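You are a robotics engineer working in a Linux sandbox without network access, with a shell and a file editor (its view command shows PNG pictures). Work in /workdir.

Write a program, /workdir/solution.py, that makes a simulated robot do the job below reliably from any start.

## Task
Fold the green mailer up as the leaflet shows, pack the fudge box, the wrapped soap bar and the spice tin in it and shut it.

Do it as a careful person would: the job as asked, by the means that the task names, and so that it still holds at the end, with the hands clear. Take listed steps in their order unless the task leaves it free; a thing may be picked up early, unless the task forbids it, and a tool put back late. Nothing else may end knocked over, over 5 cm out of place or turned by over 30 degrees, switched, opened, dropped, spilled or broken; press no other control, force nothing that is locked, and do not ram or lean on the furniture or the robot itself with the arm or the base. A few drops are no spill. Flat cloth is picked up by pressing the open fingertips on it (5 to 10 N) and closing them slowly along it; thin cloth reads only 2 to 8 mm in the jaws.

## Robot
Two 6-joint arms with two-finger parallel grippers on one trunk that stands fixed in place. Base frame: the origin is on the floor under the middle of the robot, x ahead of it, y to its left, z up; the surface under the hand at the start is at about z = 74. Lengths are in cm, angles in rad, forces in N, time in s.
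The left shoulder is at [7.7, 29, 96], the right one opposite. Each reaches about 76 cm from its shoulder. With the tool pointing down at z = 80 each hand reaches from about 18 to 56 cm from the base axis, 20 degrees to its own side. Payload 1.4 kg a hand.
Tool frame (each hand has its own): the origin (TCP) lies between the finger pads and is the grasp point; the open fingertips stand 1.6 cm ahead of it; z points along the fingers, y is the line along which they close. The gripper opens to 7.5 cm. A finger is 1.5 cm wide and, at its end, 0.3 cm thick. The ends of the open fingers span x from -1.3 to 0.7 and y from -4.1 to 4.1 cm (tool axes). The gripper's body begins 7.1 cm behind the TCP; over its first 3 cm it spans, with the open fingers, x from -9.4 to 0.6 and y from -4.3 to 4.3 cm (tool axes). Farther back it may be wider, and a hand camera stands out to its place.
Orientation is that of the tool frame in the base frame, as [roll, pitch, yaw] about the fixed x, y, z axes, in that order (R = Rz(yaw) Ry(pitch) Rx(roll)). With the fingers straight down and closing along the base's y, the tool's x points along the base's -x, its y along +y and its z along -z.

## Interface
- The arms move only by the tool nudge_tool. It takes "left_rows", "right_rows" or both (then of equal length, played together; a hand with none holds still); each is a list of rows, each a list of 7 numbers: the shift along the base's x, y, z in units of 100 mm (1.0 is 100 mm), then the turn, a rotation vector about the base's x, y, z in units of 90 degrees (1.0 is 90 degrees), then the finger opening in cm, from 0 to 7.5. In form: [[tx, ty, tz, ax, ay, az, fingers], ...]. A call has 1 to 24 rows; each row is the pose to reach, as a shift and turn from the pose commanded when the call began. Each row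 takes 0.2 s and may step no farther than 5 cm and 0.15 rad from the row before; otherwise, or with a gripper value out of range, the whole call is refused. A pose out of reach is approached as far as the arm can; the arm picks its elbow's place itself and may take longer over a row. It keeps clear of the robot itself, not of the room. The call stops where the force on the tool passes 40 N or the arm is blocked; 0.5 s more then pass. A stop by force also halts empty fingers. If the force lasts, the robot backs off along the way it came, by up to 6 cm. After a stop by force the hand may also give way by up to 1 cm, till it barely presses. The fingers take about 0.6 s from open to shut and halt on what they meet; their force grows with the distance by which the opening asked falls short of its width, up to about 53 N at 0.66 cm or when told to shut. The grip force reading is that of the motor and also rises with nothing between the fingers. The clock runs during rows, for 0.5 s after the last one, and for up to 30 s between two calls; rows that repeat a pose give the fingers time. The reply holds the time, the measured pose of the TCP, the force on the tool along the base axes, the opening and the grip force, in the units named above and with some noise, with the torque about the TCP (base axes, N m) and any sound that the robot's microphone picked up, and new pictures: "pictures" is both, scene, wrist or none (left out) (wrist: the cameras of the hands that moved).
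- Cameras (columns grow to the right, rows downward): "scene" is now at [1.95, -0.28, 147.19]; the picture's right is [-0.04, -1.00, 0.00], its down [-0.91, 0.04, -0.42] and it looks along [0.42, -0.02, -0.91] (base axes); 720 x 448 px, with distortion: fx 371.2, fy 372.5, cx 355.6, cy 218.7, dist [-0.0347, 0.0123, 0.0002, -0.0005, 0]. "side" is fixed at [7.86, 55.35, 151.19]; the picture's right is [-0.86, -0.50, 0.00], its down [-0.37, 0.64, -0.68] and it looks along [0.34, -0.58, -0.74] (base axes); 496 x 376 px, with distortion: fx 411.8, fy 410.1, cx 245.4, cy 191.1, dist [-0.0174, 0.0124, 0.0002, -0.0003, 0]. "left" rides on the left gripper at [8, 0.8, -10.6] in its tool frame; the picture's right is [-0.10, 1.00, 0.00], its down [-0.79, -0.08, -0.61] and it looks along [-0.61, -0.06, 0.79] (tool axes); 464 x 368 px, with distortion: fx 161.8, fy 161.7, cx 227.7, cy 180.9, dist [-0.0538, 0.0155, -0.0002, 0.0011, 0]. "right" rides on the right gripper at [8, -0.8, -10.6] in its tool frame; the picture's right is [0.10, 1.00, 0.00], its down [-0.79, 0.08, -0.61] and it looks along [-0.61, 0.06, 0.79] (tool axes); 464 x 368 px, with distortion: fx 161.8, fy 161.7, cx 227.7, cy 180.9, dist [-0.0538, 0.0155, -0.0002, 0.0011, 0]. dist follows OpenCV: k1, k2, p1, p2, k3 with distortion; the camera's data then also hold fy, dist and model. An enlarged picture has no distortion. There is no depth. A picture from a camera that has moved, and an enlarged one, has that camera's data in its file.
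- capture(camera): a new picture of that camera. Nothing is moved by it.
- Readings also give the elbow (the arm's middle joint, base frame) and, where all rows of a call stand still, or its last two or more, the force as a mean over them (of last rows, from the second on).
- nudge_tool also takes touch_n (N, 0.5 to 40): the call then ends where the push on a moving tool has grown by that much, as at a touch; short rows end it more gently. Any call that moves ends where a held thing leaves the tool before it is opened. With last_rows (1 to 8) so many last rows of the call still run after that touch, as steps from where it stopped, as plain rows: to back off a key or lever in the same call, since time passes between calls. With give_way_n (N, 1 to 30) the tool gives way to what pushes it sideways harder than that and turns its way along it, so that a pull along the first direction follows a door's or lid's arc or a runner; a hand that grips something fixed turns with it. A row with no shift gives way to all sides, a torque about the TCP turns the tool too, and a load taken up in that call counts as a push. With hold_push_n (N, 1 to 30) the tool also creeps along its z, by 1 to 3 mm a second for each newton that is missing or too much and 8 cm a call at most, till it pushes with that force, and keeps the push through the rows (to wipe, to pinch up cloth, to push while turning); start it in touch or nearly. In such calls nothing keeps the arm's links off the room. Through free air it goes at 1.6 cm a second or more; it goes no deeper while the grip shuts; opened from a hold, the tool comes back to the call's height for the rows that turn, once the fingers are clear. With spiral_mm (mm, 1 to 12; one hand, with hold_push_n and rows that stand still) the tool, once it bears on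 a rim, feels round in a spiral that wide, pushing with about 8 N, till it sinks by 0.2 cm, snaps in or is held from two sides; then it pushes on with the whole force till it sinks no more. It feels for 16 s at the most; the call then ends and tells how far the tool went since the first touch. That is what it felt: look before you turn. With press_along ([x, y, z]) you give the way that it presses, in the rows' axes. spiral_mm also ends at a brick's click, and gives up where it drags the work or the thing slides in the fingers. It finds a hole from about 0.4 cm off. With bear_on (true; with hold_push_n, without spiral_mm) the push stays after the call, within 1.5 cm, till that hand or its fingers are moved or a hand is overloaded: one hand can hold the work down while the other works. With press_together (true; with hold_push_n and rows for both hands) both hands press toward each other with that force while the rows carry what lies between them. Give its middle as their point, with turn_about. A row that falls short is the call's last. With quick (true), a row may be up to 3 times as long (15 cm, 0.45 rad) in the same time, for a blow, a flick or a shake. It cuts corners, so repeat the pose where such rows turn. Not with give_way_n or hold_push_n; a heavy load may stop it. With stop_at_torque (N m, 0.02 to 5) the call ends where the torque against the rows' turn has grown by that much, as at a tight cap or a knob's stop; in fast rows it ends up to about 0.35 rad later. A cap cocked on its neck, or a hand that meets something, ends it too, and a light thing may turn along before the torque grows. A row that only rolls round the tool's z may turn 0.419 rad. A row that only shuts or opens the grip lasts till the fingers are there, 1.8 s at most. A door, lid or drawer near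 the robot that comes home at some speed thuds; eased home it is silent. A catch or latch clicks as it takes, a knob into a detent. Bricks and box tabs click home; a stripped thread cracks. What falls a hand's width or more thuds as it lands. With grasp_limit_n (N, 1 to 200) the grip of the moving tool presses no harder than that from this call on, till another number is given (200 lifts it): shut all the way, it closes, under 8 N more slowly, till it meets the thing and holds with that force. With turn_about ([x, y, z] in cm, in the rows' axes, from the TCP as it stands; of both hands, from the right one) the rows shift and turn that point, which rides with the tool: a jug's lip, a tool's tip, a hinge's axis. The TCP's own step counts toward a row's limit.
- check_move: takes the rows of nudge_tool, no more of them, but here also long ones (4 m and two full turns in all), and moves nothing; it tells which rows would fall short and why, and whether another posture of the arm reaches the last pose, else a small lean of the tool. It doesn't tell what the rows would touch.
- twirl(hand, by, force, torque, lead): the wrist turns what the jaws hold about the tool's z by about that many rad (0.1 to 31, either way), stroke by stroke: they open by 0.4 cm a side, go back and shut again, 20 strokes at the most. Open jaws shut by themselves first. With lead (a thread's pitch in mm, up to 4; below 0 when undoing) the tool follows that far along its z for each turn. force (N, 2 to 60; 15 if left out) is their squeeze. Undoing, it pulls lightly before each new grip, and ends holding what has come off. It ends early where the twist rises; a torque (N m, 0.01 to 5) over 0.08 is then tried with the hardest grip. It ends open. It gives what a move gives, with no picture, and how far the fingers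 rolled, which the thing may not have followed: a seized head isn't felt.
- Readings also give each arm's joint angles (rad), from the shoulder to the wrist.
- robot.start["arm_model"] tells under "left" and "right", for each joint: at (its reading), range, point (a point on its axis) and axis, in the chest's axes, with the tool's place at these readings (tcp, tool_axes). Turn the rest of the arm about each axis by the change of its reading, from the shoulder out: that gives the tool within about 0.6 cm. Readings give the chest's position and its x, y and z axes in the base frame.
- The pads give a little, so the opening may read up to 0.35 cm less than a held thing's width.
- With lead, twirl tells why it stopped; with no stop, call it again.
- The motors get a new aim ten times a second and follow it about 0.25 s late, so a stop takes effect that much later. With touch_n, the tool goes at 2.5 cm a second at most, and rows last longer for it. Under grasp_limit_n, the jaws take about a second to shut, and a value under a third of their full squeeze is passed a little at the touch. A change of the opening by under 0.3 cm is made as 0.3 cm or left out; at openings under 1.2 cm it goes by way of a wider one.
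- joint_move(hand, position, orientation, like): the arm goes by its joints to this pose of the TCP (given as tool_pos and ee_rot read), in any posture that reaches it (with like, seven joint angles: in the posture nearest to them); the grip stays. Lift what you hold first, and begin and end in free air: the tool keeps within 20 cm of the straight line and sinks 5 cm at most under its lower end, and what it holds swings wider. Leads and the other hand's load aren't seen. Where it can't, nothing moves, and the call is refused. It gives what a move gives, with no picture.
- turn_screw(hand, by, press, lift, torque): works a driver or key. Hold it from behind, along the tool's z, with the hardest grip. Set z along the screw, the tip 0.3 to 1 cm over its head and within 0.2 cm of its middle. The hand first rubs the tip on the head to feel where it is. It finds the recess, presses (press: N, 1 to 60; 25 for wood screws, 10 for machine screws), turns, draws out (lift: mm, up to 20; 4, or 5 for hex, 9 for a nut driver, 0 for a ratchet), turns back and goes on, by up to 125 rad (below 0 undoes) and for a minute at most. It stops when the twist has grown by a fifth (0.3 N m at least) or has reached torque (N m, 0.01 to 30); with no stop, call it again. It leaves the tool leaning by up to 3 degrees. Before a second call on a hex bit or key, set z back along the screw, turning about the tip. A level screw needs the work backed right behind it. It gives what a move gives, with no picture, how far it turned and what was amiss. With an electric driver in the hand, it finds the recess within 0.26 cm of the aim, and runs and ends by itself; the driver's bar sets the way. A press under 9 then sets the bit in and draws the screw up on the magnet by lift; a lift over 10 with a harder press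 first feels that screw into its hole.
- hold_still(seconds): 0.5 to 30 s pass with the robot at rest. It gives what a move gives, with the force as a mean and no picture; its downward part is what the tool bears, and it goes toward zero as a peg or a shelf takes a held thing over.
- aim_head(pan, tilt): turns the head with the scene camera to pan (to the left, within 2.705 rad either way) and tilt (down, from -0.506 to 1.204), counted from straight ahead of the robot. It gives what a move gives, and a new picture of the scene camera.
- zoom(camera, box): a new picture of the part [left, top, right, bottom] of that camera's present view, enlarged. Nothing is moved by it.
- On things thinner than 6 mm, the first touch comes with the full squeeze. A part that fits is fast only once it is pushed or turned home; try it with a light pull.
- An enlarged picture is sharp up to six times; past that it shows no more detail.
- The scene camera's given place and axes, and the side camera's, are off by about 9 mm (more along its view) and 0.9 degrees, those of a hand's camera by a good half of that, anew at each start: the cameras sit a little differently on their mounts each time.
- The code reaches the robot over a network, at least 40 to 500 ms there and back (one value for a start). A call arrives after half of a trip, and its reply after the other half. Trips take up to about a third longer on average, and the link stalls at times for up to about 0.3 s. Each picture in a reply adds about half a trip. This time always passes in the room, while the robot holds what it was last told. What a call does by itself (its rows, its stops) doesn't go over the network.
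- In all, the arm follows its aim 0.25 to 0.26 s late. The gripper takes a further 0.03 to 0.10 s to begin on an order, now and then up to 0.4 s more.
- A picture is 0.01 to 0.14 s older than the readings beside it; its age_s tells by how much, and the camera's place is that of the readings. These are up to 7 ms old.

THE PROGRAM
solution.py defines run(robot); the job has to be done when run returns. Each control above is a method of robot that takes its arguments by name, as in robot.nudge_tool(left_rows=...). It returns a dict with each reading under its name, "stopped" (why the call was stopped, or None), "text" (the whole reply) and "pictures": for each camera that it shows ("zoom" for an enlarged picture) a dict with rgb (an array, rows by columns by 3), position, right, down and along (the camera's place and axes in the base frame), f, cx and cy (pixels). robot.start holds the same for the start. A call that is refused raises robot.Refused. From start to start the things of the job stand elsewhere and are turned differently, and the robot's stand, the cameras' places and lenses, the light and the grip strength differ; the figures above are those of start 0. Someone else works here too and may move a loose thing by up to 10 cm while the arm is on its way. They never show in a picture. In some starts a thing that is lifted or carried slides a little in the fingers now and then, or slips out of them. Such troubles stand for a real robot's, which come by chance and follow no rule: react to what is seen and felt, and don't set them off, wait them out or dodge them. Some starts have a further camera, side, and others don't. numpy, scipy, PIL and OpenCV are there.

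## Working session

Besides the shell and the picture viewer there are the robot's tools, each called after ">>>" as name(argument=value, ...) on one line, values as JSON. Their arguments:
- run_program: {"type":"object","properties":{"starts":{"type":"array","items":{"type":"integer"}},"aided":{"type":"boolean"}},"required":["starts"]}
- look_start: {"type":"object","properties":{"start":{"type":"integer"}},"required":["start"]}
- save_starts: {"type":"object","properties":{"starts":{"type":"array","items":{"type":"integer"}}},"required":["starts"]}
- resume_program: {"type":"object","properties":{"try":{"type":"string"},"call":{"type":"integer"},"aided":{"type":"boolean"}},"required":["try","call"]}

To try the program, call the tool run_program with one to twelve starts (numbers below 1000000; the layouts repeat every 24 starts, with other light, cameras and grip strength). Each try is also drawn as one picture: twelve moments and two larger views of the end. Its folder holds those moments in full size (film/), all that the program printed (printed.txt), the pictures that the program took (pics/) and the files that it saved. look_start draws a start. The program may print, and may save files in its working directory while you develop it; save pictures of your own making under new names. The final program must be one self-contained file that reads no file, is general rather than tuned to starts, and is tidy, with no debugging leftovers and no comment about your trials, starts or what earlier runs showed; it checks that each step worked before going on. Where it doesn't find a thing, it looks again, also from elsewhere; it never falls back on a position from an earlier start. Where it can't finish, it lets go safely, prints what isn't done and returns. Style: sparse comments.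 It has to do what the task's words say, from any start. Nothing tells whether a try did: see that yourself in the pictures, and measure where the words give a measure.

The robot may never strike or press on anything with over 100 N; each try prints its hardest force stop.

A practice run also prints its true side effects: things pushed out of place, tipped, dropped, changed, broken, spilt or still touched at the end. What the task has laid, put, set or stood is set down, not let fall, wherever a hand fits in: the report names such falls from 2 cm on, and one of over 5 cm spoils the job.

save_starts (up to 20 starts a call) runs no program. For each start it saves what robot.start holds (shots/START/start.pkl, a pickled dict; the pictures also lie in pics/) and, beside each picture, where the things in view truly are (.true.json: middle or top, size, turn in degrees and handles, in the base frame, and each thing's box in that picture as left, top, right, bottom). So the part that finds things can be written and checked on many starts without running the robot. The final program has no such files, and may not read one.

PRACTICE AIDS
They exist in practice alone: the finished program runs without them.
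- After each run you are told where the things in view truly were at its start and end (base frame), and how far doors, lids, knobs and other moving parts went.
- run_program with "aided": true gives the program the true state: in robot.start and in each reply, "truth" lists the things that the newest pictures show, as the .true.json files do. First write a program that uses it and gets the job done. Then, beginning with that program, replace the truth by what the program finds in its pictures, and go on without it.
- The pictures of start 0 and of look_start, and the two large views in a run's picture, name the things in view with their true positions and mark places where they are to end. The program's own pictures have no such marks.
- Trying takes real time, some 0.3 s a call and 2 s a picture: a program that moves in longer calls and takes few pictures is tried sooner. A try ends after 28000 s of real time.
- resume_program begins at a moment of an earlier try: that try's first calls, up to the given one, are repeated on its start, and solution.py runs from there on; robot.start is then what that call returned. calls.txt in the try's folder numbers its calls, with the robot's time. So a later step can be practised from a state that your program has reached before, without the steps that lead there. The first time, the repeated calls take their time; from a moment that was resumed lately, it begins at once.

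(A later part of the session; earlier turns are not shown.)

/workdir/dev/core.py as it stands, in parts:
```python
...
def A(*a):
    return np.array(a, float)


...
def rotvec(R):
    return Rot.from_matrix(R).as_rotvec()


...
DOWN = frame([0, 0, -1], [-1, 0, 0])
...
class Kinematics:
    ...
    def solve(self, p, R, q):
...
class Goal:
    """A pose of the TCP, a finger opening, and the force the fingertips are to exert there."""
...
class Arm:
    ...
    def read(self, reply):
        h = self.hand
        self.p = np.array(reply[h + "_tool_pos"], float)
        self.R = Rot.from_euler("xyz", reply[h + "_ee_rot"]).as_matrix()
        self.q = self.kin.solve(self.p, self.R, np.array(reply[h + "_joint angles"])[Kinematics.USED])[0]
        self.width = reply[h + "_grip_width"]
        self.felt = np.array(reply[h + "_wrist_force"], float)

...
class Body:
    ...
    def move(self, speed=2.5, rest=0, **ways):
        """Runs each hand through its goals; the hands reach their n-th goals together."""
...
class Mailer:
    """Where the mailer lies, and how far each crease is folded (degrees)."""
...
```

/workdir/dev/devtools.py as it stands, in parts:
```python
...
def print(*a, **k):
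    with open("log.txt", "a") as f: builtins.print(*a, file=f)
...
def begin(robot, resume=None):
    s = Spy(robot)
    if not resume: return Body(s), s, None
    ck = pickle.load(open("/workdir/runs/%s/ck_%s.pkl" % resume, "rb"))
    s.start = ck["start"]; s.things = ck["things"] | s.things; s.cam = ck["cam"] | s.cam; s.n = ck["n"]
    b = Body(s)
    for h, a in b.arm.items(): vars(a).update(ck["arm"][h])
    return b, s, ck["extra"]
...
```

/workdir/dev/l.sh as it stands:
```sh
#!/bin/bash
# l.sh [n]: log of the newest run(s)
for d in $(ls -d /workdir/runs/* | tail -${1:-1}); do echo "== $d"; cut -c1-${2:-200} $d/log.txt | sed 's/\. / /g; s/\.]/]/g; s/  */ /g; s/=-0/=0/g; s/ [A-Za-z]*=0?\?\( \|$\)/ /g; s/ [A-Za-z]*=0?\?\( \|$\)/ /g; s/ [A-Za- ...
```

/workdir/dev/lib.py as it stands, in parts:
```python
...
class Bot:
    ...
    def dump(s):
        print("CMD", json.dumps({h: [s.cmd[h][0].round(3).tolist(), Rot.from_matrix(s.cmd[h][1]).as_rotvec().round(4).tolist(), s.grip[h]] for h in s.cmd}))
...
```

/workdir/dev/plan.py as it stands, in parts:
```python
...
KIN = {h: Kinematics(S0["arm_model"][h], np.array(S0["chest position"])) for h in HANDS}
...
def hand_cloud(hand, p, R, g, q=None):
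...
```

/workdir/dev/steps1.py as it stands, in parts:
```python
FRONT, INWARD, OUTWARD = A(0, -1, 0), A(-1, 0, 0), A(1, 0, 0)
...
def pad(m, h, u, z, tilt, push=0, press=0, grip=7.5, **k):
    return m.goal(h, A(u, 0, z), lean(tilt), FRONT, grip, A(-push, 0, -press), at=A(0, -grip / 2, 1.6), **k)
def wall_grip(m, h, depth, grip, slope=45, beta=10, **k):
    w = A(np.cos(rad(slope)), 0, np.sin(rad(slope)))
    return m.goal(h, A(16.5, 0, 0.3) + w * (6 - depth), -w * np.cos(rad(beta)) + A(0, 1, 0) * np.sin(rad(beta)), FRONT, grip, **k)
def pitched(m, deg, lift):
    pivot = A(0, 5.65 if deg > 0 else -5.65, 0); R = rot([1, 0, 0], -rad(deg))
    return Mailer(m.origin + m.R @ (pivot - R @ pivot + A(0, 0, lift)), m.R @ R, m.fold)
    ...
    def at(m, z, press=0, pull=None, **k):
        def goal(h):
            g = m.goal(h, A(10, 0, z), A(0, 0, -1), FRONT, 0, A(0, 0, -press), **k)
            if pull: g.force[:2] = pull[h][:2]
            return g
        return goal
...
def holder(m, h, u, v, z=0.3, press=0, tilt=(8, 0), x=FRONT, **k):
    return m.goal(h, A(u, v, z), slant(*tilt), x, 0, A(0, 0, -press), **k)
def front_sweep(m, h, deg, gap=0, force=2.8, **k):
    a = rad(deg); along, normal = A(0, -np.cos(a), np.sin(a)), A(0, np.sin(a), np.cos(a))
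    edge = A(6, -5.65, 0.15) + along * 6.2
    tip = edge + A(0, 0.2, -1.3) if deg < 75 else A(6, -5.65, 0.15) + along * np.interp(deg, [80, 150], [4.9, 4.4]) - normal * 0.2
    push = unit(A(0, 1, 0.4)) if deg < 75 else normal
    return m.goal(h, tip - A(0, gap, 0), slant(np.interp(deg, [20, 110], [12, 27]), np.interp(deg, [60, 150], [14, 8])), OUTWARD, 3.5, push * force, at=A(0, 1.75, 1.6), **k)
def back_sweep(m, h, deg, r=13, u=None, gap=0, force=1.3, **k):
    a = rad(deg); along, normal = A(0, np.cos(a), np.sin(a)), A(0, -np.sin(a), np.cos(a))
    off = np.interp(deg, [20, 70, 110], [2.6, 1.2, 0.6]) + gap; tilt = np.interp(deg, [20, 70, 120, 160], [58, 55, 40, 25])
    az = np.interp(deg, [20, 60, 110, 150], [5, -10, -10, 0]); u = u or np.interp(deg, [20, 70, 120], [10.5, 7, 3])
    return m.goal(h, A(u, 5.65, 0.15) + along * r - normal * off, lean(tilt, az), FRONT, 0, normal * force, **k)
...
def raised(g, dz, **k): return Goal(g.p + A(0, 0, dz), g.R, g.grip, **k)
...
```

```bash
cd /workdir; dev/l.sh
```

```text
== /workdir/runs/020_start7
squeeze l [-17.9 0.4 1.1] F[-7 2 -0] X[ 8 -0 1] g7.5 r [19.1 -0.4 1 ] F[10 2 5] X[-11 0 -1] g7.5
raised l [-14.1 0.1 5.3] F[-0 -1 1] X[0 0 0] g7.5 r [14 0 5.2] F[-1 -0 2] X[ 0 -0 1] g7.5
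[19] box [32.2, -0.1, 74.2] -85 tilt 0 | LBE=0 
around l [-18.5 -0.7 2.4] F[-1 1 -2] X[0 1 0] g2.1 r [18.4 -0.6 2.4] F[-0 2 -1] X[0 1 1] g2.1
[20] box [32.2, -0.1, 74.2] -85 tilt 0 | LBE=0 
CHECKPOINT gripped call 21
 >>[22] left hand out of reach, approached as far as the arm can: row 4 (row 4: the arm would meet the robot's body; short by 0.5 cm and 0.017 rad)
l [-18.4 -0.2 -2.8] F[-1 2 -0] X[-0 -0 0] g0.0 r [18.6 -0.5 -3 ] F[-0 1 0] X[ 13 -12 12] g0.0
[23] tail box [32.2, -0.1, 74.2] -85 tilt 0 | LBE=0 
 >>[24] right hand out of reach, approached as far as the arm can: row 1 (row 1: the arm would meet the robot's body; short by 0.4 cm and 0.087 rad)
l [-18.5 -3.4 2.8] F[ 1 -0 2] X[-12 11 9] g0.0 r [18.5 -3.5 2.8] F[-1 -0 -2] X[0 0 0] g0.0
[25] nose box [32.2, -0.1, 74.2] -85 tilt 0 | LBE=0 
 >>[26] left hand out of reach, approached as far as the arm can: row 2 (row 2: the arm would meet the robot's body; short by 0.7 cm and 0.157 rad)
[30] braked box [32.2, -0.1, 74.2] -85 tilt 0 | LBE=0 
CHECKPOINT braked call 30
[33] held box [32.1, -0.1, 74.1] -85 tilt 0 | LBE=0 
 >>[34] right hand out of reach, approached as far as the arm can: row 14 (row 14: the arm would meet the robot's body; short by 0.5 cm and 0.035 rad)
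 >>[35] right hand out of reach, approached as far as the arm can: row 1 (row 1: the arm would meet the robot's body; short by 1.4 cm and 0.052 rad)
(np.float64(0.0), 35, 50) l [-5.4 3.4 -0.1] F[-1 0 25] X[ 0 -0 -21] g0.0 r [ 8.4 -13.8 8.6] F[-1 1 -0] X[ 0 -0 0] g3.5
[35] box [32.1, -0.1, 74.1] -85 tilt 0 | LBE=0 
(70, 85, 100) l [-5.4 3.4 -0.1] F[-0 0 25] X[ 0 -0 -20] g0.0 r [ 5.3 -1.3 6.5] F[ 1 -2 0] X[-0 1 -2] g3.5
[36] box [32.1, -0.1, 74.1] -85 tilt 0 | LBE=0 
(120, 140) l [-5.4 3.4 -0.1] F[ 1 0 24] X[ 0 -0 -20] g0.0 r [5.6 0.5 4 ] F[ 1 -2 0] X[ 0 1 -2] g3.5
[37] box [32.1, -0.1, 74.1] -85 tilt 0 | LBE=0 
(155, 168) l [-5.4 3.4 -0.1] F[ 1 1 24] X[ 0 -0 -20] g0.0 r [6.1 0 1.4] F[ 1 -2 1] X[ 0 1 -2] g3.5
[38] box [32.1, -0.1, 74.1] -85 tilt 0 | LBE=0 
[40] front flat box [32.1, -0.1, 74.1] -85 tilt 0 | LBE=0 
[44] front box [32.1, -0.1, 74.2] -85 tilt 0 | LBE=0 
CHECKPOINT front call 44
 >>[45] left hand out of reach, approached as far as the arm can: row 20 (row 20: the arm would meet the other arm; short by 0.5 cm and 0.122 rad)
 >>[46] left hand out of reach, approached as far as the arm can: row 1 (row 1: the arm would meet the other arm; short by 2.0 cm and 0.035 rad)
[47] held box [32.1, -0.1, 74.2] -85 tilt 0 | LBE=0 
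 >>[48] right hand out of reach, approached as far as the arm can: row 1 (row 1: the arm would meet the other arm; short by 1.4 cm and 0.122 rad)
 >>[49] right hand out of reach, approached as far as the arm can: row 1 (row 1: the arm would meet the other arm; short by 1.5 cm and 0.087 rad)
(0.0,) l [-5.2 -1.1 12.1] F[ 2 2 -1] X[-0 1 -1] g0.0 r [ 5.9 -6 13.8] F[-0 -0 -1] X[ 0 -0 0] g0.0
[49] box [32.1, -0.1, 74.2] -85 tilt 0 | LBE=0 
 >>[50] right hand out of reach, approached as far as the arm can: row 1 (row 1: the arm would meet the other arm; short by 1.0 cm and 0.105 rad)
(35, 50) l [-5.2 -1.1 12.1] F[ 1 1 -1] X[-0 1 -1] g0.0 r [ 5.9 -6 13.8] F[ 0 0 -1] X[ 0 -0 0] g0.0
[50] box [32.1, -0.1, 74.2] -85 tilt 0 | LBE=0 
 >>[51] right hand out of reach, approached as far as the arm can: row 1 (row 1: the arm would meet the other arm; short by 0.7 cm and 0.105 rad)
(65, 80) l [-5.2 -1.2 12.1] F[ 1 1 -1] X[-0 1 -1] g0.0 r [ 5.9 -6 13.8] F[ 0 -1 -0] X[ 0 -0 0] g0.0
[51] box [32.1, -0.1, 74.2] -85 tilt 0 | LBE=0 
 >>[52] right hand out of reach, approached as far as the arm can: row 1 (row 1: the arm would meet the other arm; short by 0.4 cm and 0.105 rad)
(92, 102) l [-5.3 -1.2 12.1] F[ 1 2 -0] X[-0 1 -1] g0.0 r [ 5.8 -6 13.9] F[ 0 -1 -1] X[ 0 -0 0] g0.0
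[52] box [32.1, -0.1, 74.2] -85 tilt 0 | LBE=0 
 >>[53] right hand out of reach, approached as far as the arm can: row 1 (row 1: the arm would meet the other arm; short by 0.6 cm and 0.105 rad)
 >>[54] left hand out of reach, approached as far as the arm can: row 1 (row 1: the arm would meet the other arm; short by 2.9 cm and 0.052 rad)
[56] stage 1 box [32.1, -0.1, 74.2] -85 tilt 0 | LBE=0 
(60, 75, 90) l [-16.7 -2.2 -0.3] F[ 3 -1 14] X[ 3 1 -19] g0.0 r [ 5.2 6.4 13.4] F[ 0 3 -0] X[ 0 -1 -1] g0.0
[60] box [32.1, -0.1, 74.2] -85 tilt 0 | LBE=0 
(105, 120) l [-16.7 -2.2 -0.3] F[ 1 -1 13] X[ 3 1 -19] g0.0 r [ 3.1 -0.2 10.9] F[-0 2 -1] X[-0 -0 -1] g0.0
[61] box [32.1, -0.1, 74.2] -85 tilt 0 | LBE=0 
(135, 148) l [-16.7 -2.2 -0.3] F[ 2 -0 14] X[ 3 1 -19] g0.0 r [ 3.1 -2 5.9] F[1 1 2] X[-2 -0 -4] g0.0
[62] box [32.1, -0.1, 74.2] -85 tilt 0 | LBE=0 
(156,) l [-16.7 -2.2 -0.3] F[ 2 -0 13] X[ 3 1 -19] g0.0 r [ 3.2 -2.3 4.6] F[ 0 -0 2] X[-2 -1 -3] g0.0
[63] box [32.1, -0.1, 74.2] -85 tilt 0 | LBE=0 
[65] back flat box [32.1, -0.1, 74.2] -85 tilt 0 | LBE=0 
 IK miss right 1.39 [ 45.36 -20.31 86.87] [-0.05 1.1 0.91 1.5 0.68 -0.42]
[69] back box [32.1, -0.1, 74.2] -85 tilt 0 | LBE=0 
CHECKPOINT back call 69
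```

```bash
cd /workdir; cat > dev/exp08.py <<'E'
def run(robot):
    b, s, _ = begin(robot)
    b.move(speed=4, left=[Goal(A(27, 45, 98), DOWN, 0, by_joints=True)], right=[Goal(A(42, -20, 90), DOWN, 0, by_joints=True)])
    m = Mailer.at(44, 0, 0); h = "right"; out = []
    G = {"grip0": wall_grip(m, h, 3, 0, 45, 10), "grip0b0": wall_grip(m, h, 3, 0, 45, 0), "grip-10": wall_grip(m, h, 3, 0, 45, -10),
         "nose45": wall_grip(pitched(m, -45, 0), h, 3, 0, 45, 10), "nose45b0": wall_grip(pitched(m, -45, 0), h, 3, 0, 45, 0), "nose25": wall_grip(pitched(m, -25, 0), h, 3, 0, 45, 0),
         "pad": pad(m, h, 23.7, 0, 10), "front18": front_sweep(m, h, 18, 1.3), "front18up": raised(front_sweep(m, h, 18, 1.3), 9),
         "valley": holder(m, h, 15.6, -1, tilt=(32, 0)), "back152": back_sweep(m, h, 152, 9)}
    for u in (0, 10, 20, 30, 40):
        for z in (0, 10, 20):
            G[f"v{u}_{z}"] = holder(m, h, u, -8, z, tilt=(0, 0)); 
        G[f"s{u}"] = holder(m, h, u, -12, 0, tilt=(0, 0), x=OUTWARD)
    p0, R0 = b.arm[h].sent
    for n, g in G.items():
        rows = [[*map(float, (g.p - A(i * 0.8, 0, 0) - p0) / 10), *map(float, rotvec(g.R @ R0.T) / (np.pi / 2)), g.grip] for i in range(24)]
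        t = s.check_move(right_rows=rows)["text"]
        out.append((n, g.p, g.R, g.grip, t))
    pickle.dump(out, open("keep.pkl", "wb"))
E
cat dev/core.py dev/devtools.py dev/steps1.py dev/exp08.py > solution.py
```

```text
(no output)
```

>>> run_program(starts=[7])

```text
start 7: the program ran to its end; ended at 13 s after 32 calls; force stops 0; side effects: none; picture: runs/021_start7/film.png
truly, at the start (base frame, cm): green mailer middle [36.7, -3.3, 74.1], turned -53.0 degrees; fudge box middle [35.0, -34.4, 75.0], turned -104.0 degrees; green mailer inside top [37.0, -3.1, 74.3], turned -53.0 degrees; wrapped soap bar middle [49.4, -33.0, 75.0], turned -94.0 degrees; spice tin middle [44.8, 30.7, 75.0], turned -104.0 degrees; green mailer right front ear middle [37.0, -18.1, 74.1], turned to -0.0 degrees (shut 90.0, open 0.0); green mailer front wall middle [29.7, -8.5, 74.1], turned to 0.0 degrees (shut 90.0, open 0.0); green mailer right outer wall middle [44.4, -13.7, 74.1], turned to -0.0 degrees (shut 90.0, open 0.0); green mailer right wall top middle [46.4, -16.4, 74.1], turned to 0.0 degrees (shut 90.0, open 0.0); green mailer left outer wall middle [28.9, 7.0, 74.1], turned to -0.0 degrees (shut 90.0, open 0.0); green mailer left wall top middle [26.9, 9.7, 74.1], turned to 0.0 degrees (shut 90.0, open 0.0); green mailer right inner wall middle [48.4, -19.1, 74.1], turned to 0.0 degrees (shut 90.0, open 0.0); green mailer left front ear middle [22.6, 1.2, 74.1], turned to -0.0 degrees (shut 90.0, open 0.0); green mailer left inner wall middle [24.9, 12.4, 74.1], turned to 0.0 degrees (shut 90.0, open 0.0); green mailer left back ear middle [36.3, 11.4, 74.1], turned to 0.0 degrees (shut 90.0, open 0.0); green mailer back wall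 middle [43.6, 1.9, 74.1], turned to -0.0 degrees (shut 90.0, open 0.0)
truly, at the end (base frame, cm): green mailer middle [36.7, -3.3, 74.1], turned -53.0 degrees; fudge box middle [35.0, -34.4, 75.0], turned -104.0 degrees; green mailer inside top [37.0, -3.1, 74.3], turned -53.0 degrees; wrapped soap bar middle [49.4, -33.0, 75.0], turned -94.0 degrees; spice tin middle [44.8, 30.7, 75.0], turned -104.0 degrees; green mailer right wall top middle [46.4, -16.4, 74.1], turned to 0.0 degrees (shut 90.0, open 0.0); green mailer right front ear middle [37.0, -18.1, 74.1], turned to -0.0 degrees (shut 90.0, open 0.0); green mailer right inner wall middle [48.4, -19.1, 74.1], turned to 0.0 degrees (shut 90.0, open 0.0); green mailer right outer wall middle [44.4, -13.7, 74.1], turned to -0.0 degrees (shut 90.0, open 0.0); green mailer right back ear middle [50.7, -7.8, 74.1], turned to 0.0 degrees (shut 90.0, open 0.0); green mailer front wall middle [29.7, -8.5, 74.1], turned to 0.0 degrees (shut 90.0, open 0.0); green mailer back wall middle [43.6, 1.9, 74.1], turned to -0.0 degrees (shut 90.0, open 0.0); green mailer right lid wing middle [57.1, -1.8, 74.1], turned to 0.0 degrees (shut 90.0, open 0.0); green mailer lid middle [50.5, 7.0, 74.1], turned to -0.0 degrees (shut 90.0, open 0.0); green mailer left front ear middle [22.6, 1.2, 74.1], turned to -0.0 degrees (shut 90.0, open 0.0); green mailer left outer wall middle [28.9, 7.0, 74.1], turned to -0.0 degrees (shut 90.0, open 0.0)
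truly, parts that move: green mailer right front ear turns from 90 (shut) to 0 (open) degrees: -0 at the start, -0 to -0 on the way, -0 at the end; green mailer front wall turns from 90 (shut) to 0 (open) degrees: 0 at the start, 0 to 0 on the way, 0 at the end; green mailer right outer wall turns from 90 (shut) to 0 (open) degrees: -0 at the start, -0 to -0 on the way, -0 at the end; green mailer right wall top turns from 90 (shut) to 0 (open) degrees: 0 at the start, 0 to 0 on the way, 0 at the end; green mailer left outer wall turns from 90 (shut) to 0 (open) degrees: -0 at the start, -0 to -0 on the way, -0 at the end; green mailer left wall top turns from 90 (shut) to 0 (open) degrees: 0 at the start, 0 to 0 on the way, 0 at the end; green mailer right inner wall turns from 90 (shut) to 0 (open) degrees: 0 at the start, 0 to 0 on the way, 0 at the end; green mailer left front ear turns from 90 (shut) to 0 (open) degrees: -0 at the start, -0 to -0 on the way, -0 at the end
```

```bash
cd /workdir; cat > dev/t2.py <<'E'
exec(open('/workdir/dev/plan.py').read())
import glob
out=pickle.load(open(sorted(glob.glob('/workdir/runs/*/keep.pkl'))[-1],'rb'))
print(out[0][4][:700])
for n,p,R,g,t in out:
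    k=re.search(r'row (\d+): ([^;)]*)',t)
    if not k: print(n,'ok all',t[:60]); continue
    i=int(k.group(1))-1; p=p-A(i*0.8-0.4,0,0)
    q,e=KIN['right'].solve(p,R,KIN['right'].at); P,r,back=hand_cloud('right',p,R,g,q); P=P[:-5]; r=r[:-5]
    j=np.argsort(P[:,0]-r)[:1]
    print(n,'box x',round(44-i*0.8+0.4,1),k.group(2)[-12:],'minx',(P[j,0]-r[j]).round(1),P[j][0].round(0),r[j])
E
python3 dev/t2.py
```

```text
right hand would fall short: row 21, 22, 23, 24 (row 21: the arm would meet the robot's body; short by 0.9 cm and 0.0 rad; no clear posture reaches the last pose from here; it does with the tool turned by [-0.175, 0.157, 0.105] rad about the base axes)
grip0 box x 28.4 robot's body minx [15.3] [ 18. -27.  84.] [2.2]
grip0b0 box x 26.0 robot's body minx [15.1] [ 17. -29.  85.] [2.2]
grip-10 ok all every row is in reach
nose45 box x 34.0 the shoulder minx [12.7] [ 17. -31.  94.] [4.5]
nose45b0 box x 33.2 robot's body minx [14.5] [ 19. -31.  97.] [4.5]
nose25 box x 30.8 robot's body minx [15.4] [ 18. -29.  83.] [2.2]
pad ok all every row is in reach
front18 box x 34.0 robot's body minx [13.] [ 18.  -7. 100.] [4.5]
front18up box x 28.4 robot's body minx [7.9] [ 12.  -7. 110.] [4.5]
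valley box x 26.8 robot's body minx [14.9] [ 17. -23.  85.] [2.2]
back152 ok all every row is in reach
v0_0 ok all every row is in reach
v0_10 ok all every row is in reach
v0_20 ok all every row is in reach
s0 box x 32.4 robot's body minx [15.4] [15.  0. 83.] [0.]
v10_0 ok all every row is in reach
v10_10 ok all every row is in reach
v10_20 ok all every row is in reach
s10 box x 32.4 robot's body minx [15.4] [ 15. -10.  83.] [0.]
v20_0 box x 26.8 robot's body minx [7.9] [ 10. -21.  87.] [2.2]
v20_10 ok all every row is in reach
v20_20 ok all every row is in reach
s20 box x 32.4 robot's body minx [15.4] [ 15. -20.  83.] [0.]
v30_0 box x 28.4 robot's body minx [9.5] [ 12. -31.  87.] [2.2]
v30_10 box x 30.0 robot's body minx [11.1] [ 13. -31.  97.] [2.2]
v30_20 ok all every row is in reach
s30 box x 32.4 robot's body minx [15.4] [ 15. -30.  83.] [0.]
v40_0 ok all every row is in reach
v40_10 ok all every row is in reach
v40_20 ok all every row is in reach
s40 box x 32.4 robot's body minx [15.4] [ 15. -40.  83.] [0.]
```

```bash
cd /workdir && ls dev runs | head -80 && cat dev/core.py
```

```text
dev:
core.py
devtools.py
exp01.py
exp02.py
exp03.py
exp04.py
exp05.py
exp06.py
exp07.py
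exp08.py
fitk.py
l.sh
lib.py
mont.py
plan.py
rect.py
steps1.py
t1.py
t2.py

runs:
003_start0
004_start2
005_start2
006_start2
007_start11
008_start11
009_start22
010_start22
011_start11
012_start5
012_start9
013_start7
014_start7
015_start7
016_start11
017_start7
018_start7
019_start7
020_start7
021_start7
import re
import numpy as np
import cv2
from scipy.spatial.transform import Rotation as Rot

HANDS = ("left", "right")
SIDE = {"left": -1, "right": 1}
OTHER = {"left": "right", "right": "left"}
TABLE = 74.0
rad = np.radians


def A(*a):
    return np.array(a, float)


def unit(v):
    v = np.asarray(v, float)
    return v / np.linalg.norm(v)


def rot(axis, angle):
    return cv2.Rodrigues(unit(axis) * float(angle))[0]


def rotvec(R):
    return Rot.from_matrix(R).as_rotvec()


def turned(vec):
    return cv2.Rodrigues(np.asarray(vec, float))[0]


def frame(z, x):
    z = unit(z)
    x = np.asarray(x, float)
    x = unit(x - z * (x @ z))
    return np.stack([x, np.cross(z, x), z], 1)


DOWN = frame([0, 0, -1], [-1, 0, 0])
TIP = A(0, 0, 1.6)


class Kinematics:
    USED = [0, 1, 3, 4, 5, 6]

    def __init__(self, model, chest):
        self.at = np.array(model["at"])[self.USED]
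        self.range = np.array(model["range"])[self.USED]
        self.point = np.array(model["point"])[self.USED] + chest
        self.axis = np.array([unit(model["axis"][i]) for i in self.USED])
        self.tcp = np.array(model["tcp"]) + chest
        u, _, vt = np.linalg.svd(np.array(model["tool_axes"]).T)
        self.R = u @ vt

    def chain(self, q):
        R, t, points, axes = np.eye(3), np.zeros(3), [], []
        for p, a, d in zip(self.point, self.axis, q - self.at):
            points.append(R @ p + t)
            axes.append(R @ a)
            Ri = turned(a * d)
            t = R @ (p - Ri @ p) + t
            R = R @ Ri
        return R @ self.tcp + t, R @ self.R, np.array(points), np.array(axes)

    def pose(self, q):
        return self.chain(q)[:2]

    def solve(self, p, R, q):
        for _ in range(50):
            pq, Rq, points, axes = self.chain(q)
            e = np.r_[p - pq, 20 * rotvec(R @ Rq.T)]
            if np.linalg.norm(e) < 3e-3:
                break
            J = np.r_[np.cross(axes, pq - points).T, 20 * axes.T]
            dq = J.T @ np.linalg.solve(J @ J.T + 0.5 * np.eye(6), e)
            dq *= min(1, 0.4 / (np.abs(dq).max() + 1e-9))
            q = np.clip(q + dq, self.range[:, 0] + 0.04, self.range[:, 1] - 0.04)
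        return q, np.linalg.norm(e)

    def levers(self, q):
        p, R, points, axes = self.chain(q)
        return np.cross(axes, p + R @ TIP - points)


class Goal:
    """A pose of the TCP, a finger opening, and the force the fingertips are to exert there."""

    def __init__(self, p, R, grip=None, force=(0, 0, 0), by_joints=False):
        self.p, self.R, self.grip = np.asarray(p, float), R, grip
        self.force, self.by_joints = np.asarray(force, float), by_joints


class Arm:
    """Turns wanted poses into commands that allow for the joints' friction and softness."""
    BAND = A(0.005, 0.017, 0.014, 0.018, 0.018, 0.015)
    STIFF = A(80, 80, 80, 10, 10, 10)

    def __init__(self, hand, start):
        self.hand = hand
        self.kin = Kinematics(start["arm_model"][hand], np.array(start["chest position"]))
        self.read(start)
        self.grip = self.width
        self.rebase()

    def read(self, reply):
        h = self.hand
        self.p = np.array(reply[h + "_tool_pos"], float)
        self.R = Rot.from_euler("xyz", reply[h + "_ee_rot"]).as_matrix()
        self.q = self.kin.solve(self.p, self.R, np.array(reply[h + "_joint angles"])[Kinematics.USED])[0]
        self.width = reply[h + "_grip_width"]
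        self.felt = np.array(reply[h + "_wrist_force"], float)

    def rebase(self):
        self.sent = (self.p, self.R)
        self.want, self.lead, self.force = self.q, np.zeros(6), np.zeros(3)

    @property
    def tip(self):
        return self.p + self.R @ TIP

    def path(self, goal, q, force, speed):
        p, R = self.kin.pose(q)
        if goal.by_joints:
            q1, miss = self.kin.solve(goal.p, goal.R, q)
            probe = [self.kin.pose(q + (q1 - q) * s)[0] for s in np.linspace(0, 1, 7)]
            length = np.linalg.norm(np.diff(probe, axis=0), axis=1).sum()
            n = int(max(length / speed, np.abs(q1 - q).max() / 0.08)) + 1
            qs = [q + (q1 - q) * (i + 1) / n for i in range(n)]
        else:
            turn = rotvec(goal.R @ R.T)
            n = int(max(np.linalg.norm(goal.p - p) / speed, np.linalg.norm(turn) / 0.08,
                        np.linalg.norm(goal.force - force) / 4)) + 1
            qs, miss = [], 0
            for s in np.arange(1, n + 1) / n:
                q, e = self.kin.solve(p + (goal.p - p) * s, turned(turn * s) @ R, q)
                qs.append(q)
                miss = max(miss, e)
        if miss > 0.5: print("  IK miss", self.hand, round(miss, 2), goal.p, qs[-1])  # DEV
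        return np.array([np.r_[q, force + (goal.force - force) * (i + 1) / len(qs)] for i, q in enumerate(qs)])

    def command(self, q, force, grip):
        self.lead = np.clip(self.lead + (q - self.want) * 4, -np.maximum(self.BAND, -self.lead),
                            np.maximum(self.BAND, self.lead))
        self.want, self.force, self.grip = q, force, grip
        aim = q + self.lead + self.kin.levers(q) @ force / 100 / self.STIFF
        return self.kin.pose(np.clip(aim, self.kin.range[:, 0] + 0.01, self.kin.range[:, 1] - 0.01)) + (grip,)

    @property
    def exerted(self):
        """The force that the fingertips exert, judged by how far they fall short."""
        p, R = self.kin.pose(self.want)
        levers = self.kin.levers(self.q)
        return self.force + np.linalg.solve(levers.T / self.STIFF @ levers / 100, p + R @ TIP - self.tip)

    def correct(self):
        error = self.want - self.q
        held = self.kin.solve(*self.sent, self.q)[0] - self.q
        way = np.sign(error)
        self.lead = np.where(np.abs(error) > 0.002, way * np.clip(held * way, 0.85 * self.BAND, 0.05), held - error)
        return self.command(self.want, self.force, self.grip)


class Body:
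    def __init__(self, robot):
        self.robot = robot
        self.reply = robot.start
        self.arm = {h: Arm(h, robot.start) for h in HANDS}

    def take(self, reply):
        self.reply = reply
        for arm in self.arm.values():
            arm.read(reply)
        return reply

    def move(self, speed=2.5, rest=0, **ways):
        """Runs each hand through its goals; the hands reach their n-th goals together."""
        options = {k: ways.pop(k) for k in list(ways) if k not in HANDS}
        rows = {h: [] for h in ways}
        for i in range(max(map(len, ways.values()))):
            goals = {h: w[min(i, len(w) - 1)] for h, w in ways.items()}
            parts = {}
            for h, goal in goals.items():
                arm = self.arm[h]
                parts[h] = np.vstack([np.r_[arm.want, arm.force], arm.path(goal, arm.want, arm.force, speed)])
            n = max(len(part) for part in parts.values()) - 1
            for h, part in parts.items():
                arm = self.arm[h]
                grips = np.linspace(arm.grip, arm.grip if goals[h].grip is None else goals[h].grip, n + 1)[1:]
                for s, grip in zip(np.arange(1, n + 1) / n * (len(part) - 1), grips):
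                    k = min(int(s), len(part) - 2)
                    state = part[k] + (part[k + 1] - part[k]) * (s - k)
                    rows[h].append(arm.command(state[:6], state[6:], grip))
        return self.send({h: r + r[-1:] * rest for h, r in rows.items()}, **options)

    def settle(self, *hands, within=0.15, tries=2):
        for _ in range(tries):
            off = [h for h in hands if self.lag(h) > within]
            if not off:
                break
            self.send({h: [self.arm[h].correct()] * 2 for h in off})

    def lag(self, hand):
        arm = self.arm[hand]
        p, R = arm.kin.pose(arm.want)
        return np.linalg.norm(p + R @ TIP - arm.tip)

    def fingers(self, rest=3, **grips):
        options = {k: grips.pop(k) for k in list(grips) if k not in HANDS}
        for h, grip in grips.items():
            self.arm[h].grip = grip
        return self.send({h: [self.arm[h].sent + (grip,)] * rest for h, grip in grips.items()}, **options)

    def send(self, rows, pictures=None, **options):
        rows = self.split(rows)
        count = len(next(iter(rows.values())))
        for first in range(0, count, 24):
            args = dict(options)
            for h, seq in rows.items():
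                p0, R0 = self.arm[h].sent
                args[h + "_rows"] = [[*map(float, (p - p0) / 10), *map(float, rotvec(R @ R0.T) / (np.pi / 2)), float(g)]
                                     for p, R, g in seq[first:first + 24]]
                self.arm[h].sent = seq[first:first + 24][-1][:2]
            if pictures and first + 24 >= count:
                args["pictures"] = pictures
            reply = self.take(self.robot.nudge_tool(**args))
            short = [h for h in rows if h + " hand out of reach" in reply["text"]]
            if reply["stopped"] or short:
                for h in (rows if reply["stopped"] else short):
                    self.arm[h].rebase()
                return False
        return True

    def split(self, rows):
        out = {h: [] for h in rows}
        last = {h: self.arm[h].sent for h in rows}
        for step in zip(*rows.values()):
            step = dict(zip(rows, step))
            turn = {h: rotvec(step[h][1] @ last[h][1].T) for h in rows}
            n = 1 + int(max(max(np.linalg.norm(step[h][0] - last[h][0]) / 4.8, np.linalg.norm(turn[h]) / 0.145) for h in rows))
            for h, (p, R, grip) in step.items():
                p0, R0 = last[h]
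                out[h] += [(p0 + (p - p0) * s, turned(turn[h] * s) @ R0, grip) for s in np.arange(1, n + 1) / n]
                last[h] = (p, R)
        return out


# The mailer: u runs along it to the right, v toward the lid, z up. Each panel has its parent,
# a point and the axis of its crease, and its outline on the flat blank.
CARD = 0.3


def blank_panels():
    notch = [(1.05 * np.cos(a), -11.88 + 1.05 * np.sin(a)) for a in np.linspace(np.pi, 0, 5)]
    corner = [(8.3, 22.8), (8.3, 26.3), (7.8, 27.55), (6.5, 28.1)]
    panels = {
        "base": (None, None, None, [(-9.8, -5.65), (9.8, -5.65), (9.8, 5.65), (-9.8, 5.65)]),
        "front": ("base", (0, -5.65), (-1, 0), [(-9.55, -11.88)] + notch + [(9.55, -11.88), (9.55, -5.65), (-9.55, -5.65)]),
        "back": ("base", (0, 5.65), (1, 0), [(-9.55, 5.65), (9.55, 5.65), (9.55, 11.75), (-9.55, 11.75)]),
        "lid": ("back", (0, 11.75), (1, 0), [(-8.75, 11.75), (8.75, 11.75), (8.75, 22.8), (-8.75, 22.8)]),
        "flap": ("lid", (0, 22.8), (1, 0), corner + [(-u, v) for u, v in corner[::-1]]),
    }
    ear = [(9.5, 6.1), (14.3, 6.1), (14.7, 6.5), (14.7, 10.1), (12.25, 11.5), (9.5, 11.65)]
    sides = {
        "outer": ("base", 9.8, [(9.8, -5.8), (15.93, -5.8), (15.93, 5.8), (9.8, 5.8)]),
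        "top": ("outer", 15.93, [(15.93, -5.4), (16.57, -5.4), (16.57, 5.4), (15.93, 5.4)]),
        "inner": ("top", 16.57, [(16.57, -5.4), (22.55, -5.1), (22.55, 5.1), (16.57, 5.4)]),
        "front ear": ("front", 9.5, [(u, -v) for u, v in ear[::-1]]),
        "back ear": ("back", 9.5, ear),
        "wing": ("lid", 8.73, [(8.73, 11.95), (9.9, 12.2), (11.1, 12.9), (12.5, 14.5), (13.95, 16.8), (13.95, 20.4), (8.73, 22.2)]),
    }
    for h, s in SIDE.items():
        for name, (parent, u, outline) in sides.items():
            parent = parent if parent in ("base", "front", "back", "lid") else h + " " + parent
            panels[h + " " + name] = (parent, (s * u, 0), (0, -s), [(s * a, b) for a, b in outline[::s]])
    return panels


PANELS = blank_panels()
CREASES = [name for name in PANELS if name != "base"]


class Mailer:
    """Where the mailer lies, and how far each crease is folded (degrees)."""

    def __init__(self, origin, R, folds=None):
        self.origin, self.R = np.asarray(origin, float), R
        self.fold = dict.fromkeys(CREASES, 0.0) | dict(folds or {})

    @staticmethod
    def at(x, y, turn=0.0, folds=None):
        return Mailer(A(x, y, TABLE), rot([0, 0, 1], turn - np.pi / 2), folds)

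    @property
    def turn(self):
        return np.arctan2(self.R[1, 1], self.R[0, 1])

    def but(self, folds):
        return Mailer(self.origin, self.R, self.fold | folds)

    def point(self, u, v, z=0.0):
        return self.origin + self.R @ A(u, v, z)

    def placed(self):
        out = {}
        for name, (parent, pivot, axis, _) in PANELS.items():
            if parent is None:
                out[name] = (self.R, self.origin + self.R[:, 2] * CARD / 2)
                continue
            R, t = out[parent]
            Rc, p = turned(A(*axis, 0) * rad(self.fold[name])), A(*pivot, 0)
            out[name] = (R @ Rc, R @ (p - Rc @ p) + t)
        return out

    def goal(self, hand, tip, z, x, grip=None, force=(0, 0, 0), at=TIP, by_joints=False):
        """A goal given for the right hand in the mailer's axes; the left hand gets its mirror image."""
        mirror = A(SIDE[hand], 1, 1)
        R = self.R @ frame(mirror * z, mirror * x)
        at = at * A(1, SIDE[hand], 1)
        return Goal(self.point(*(mirror * tip)) - R @ at, R, grip, self.R @ (mirror * force), by_joints)
```

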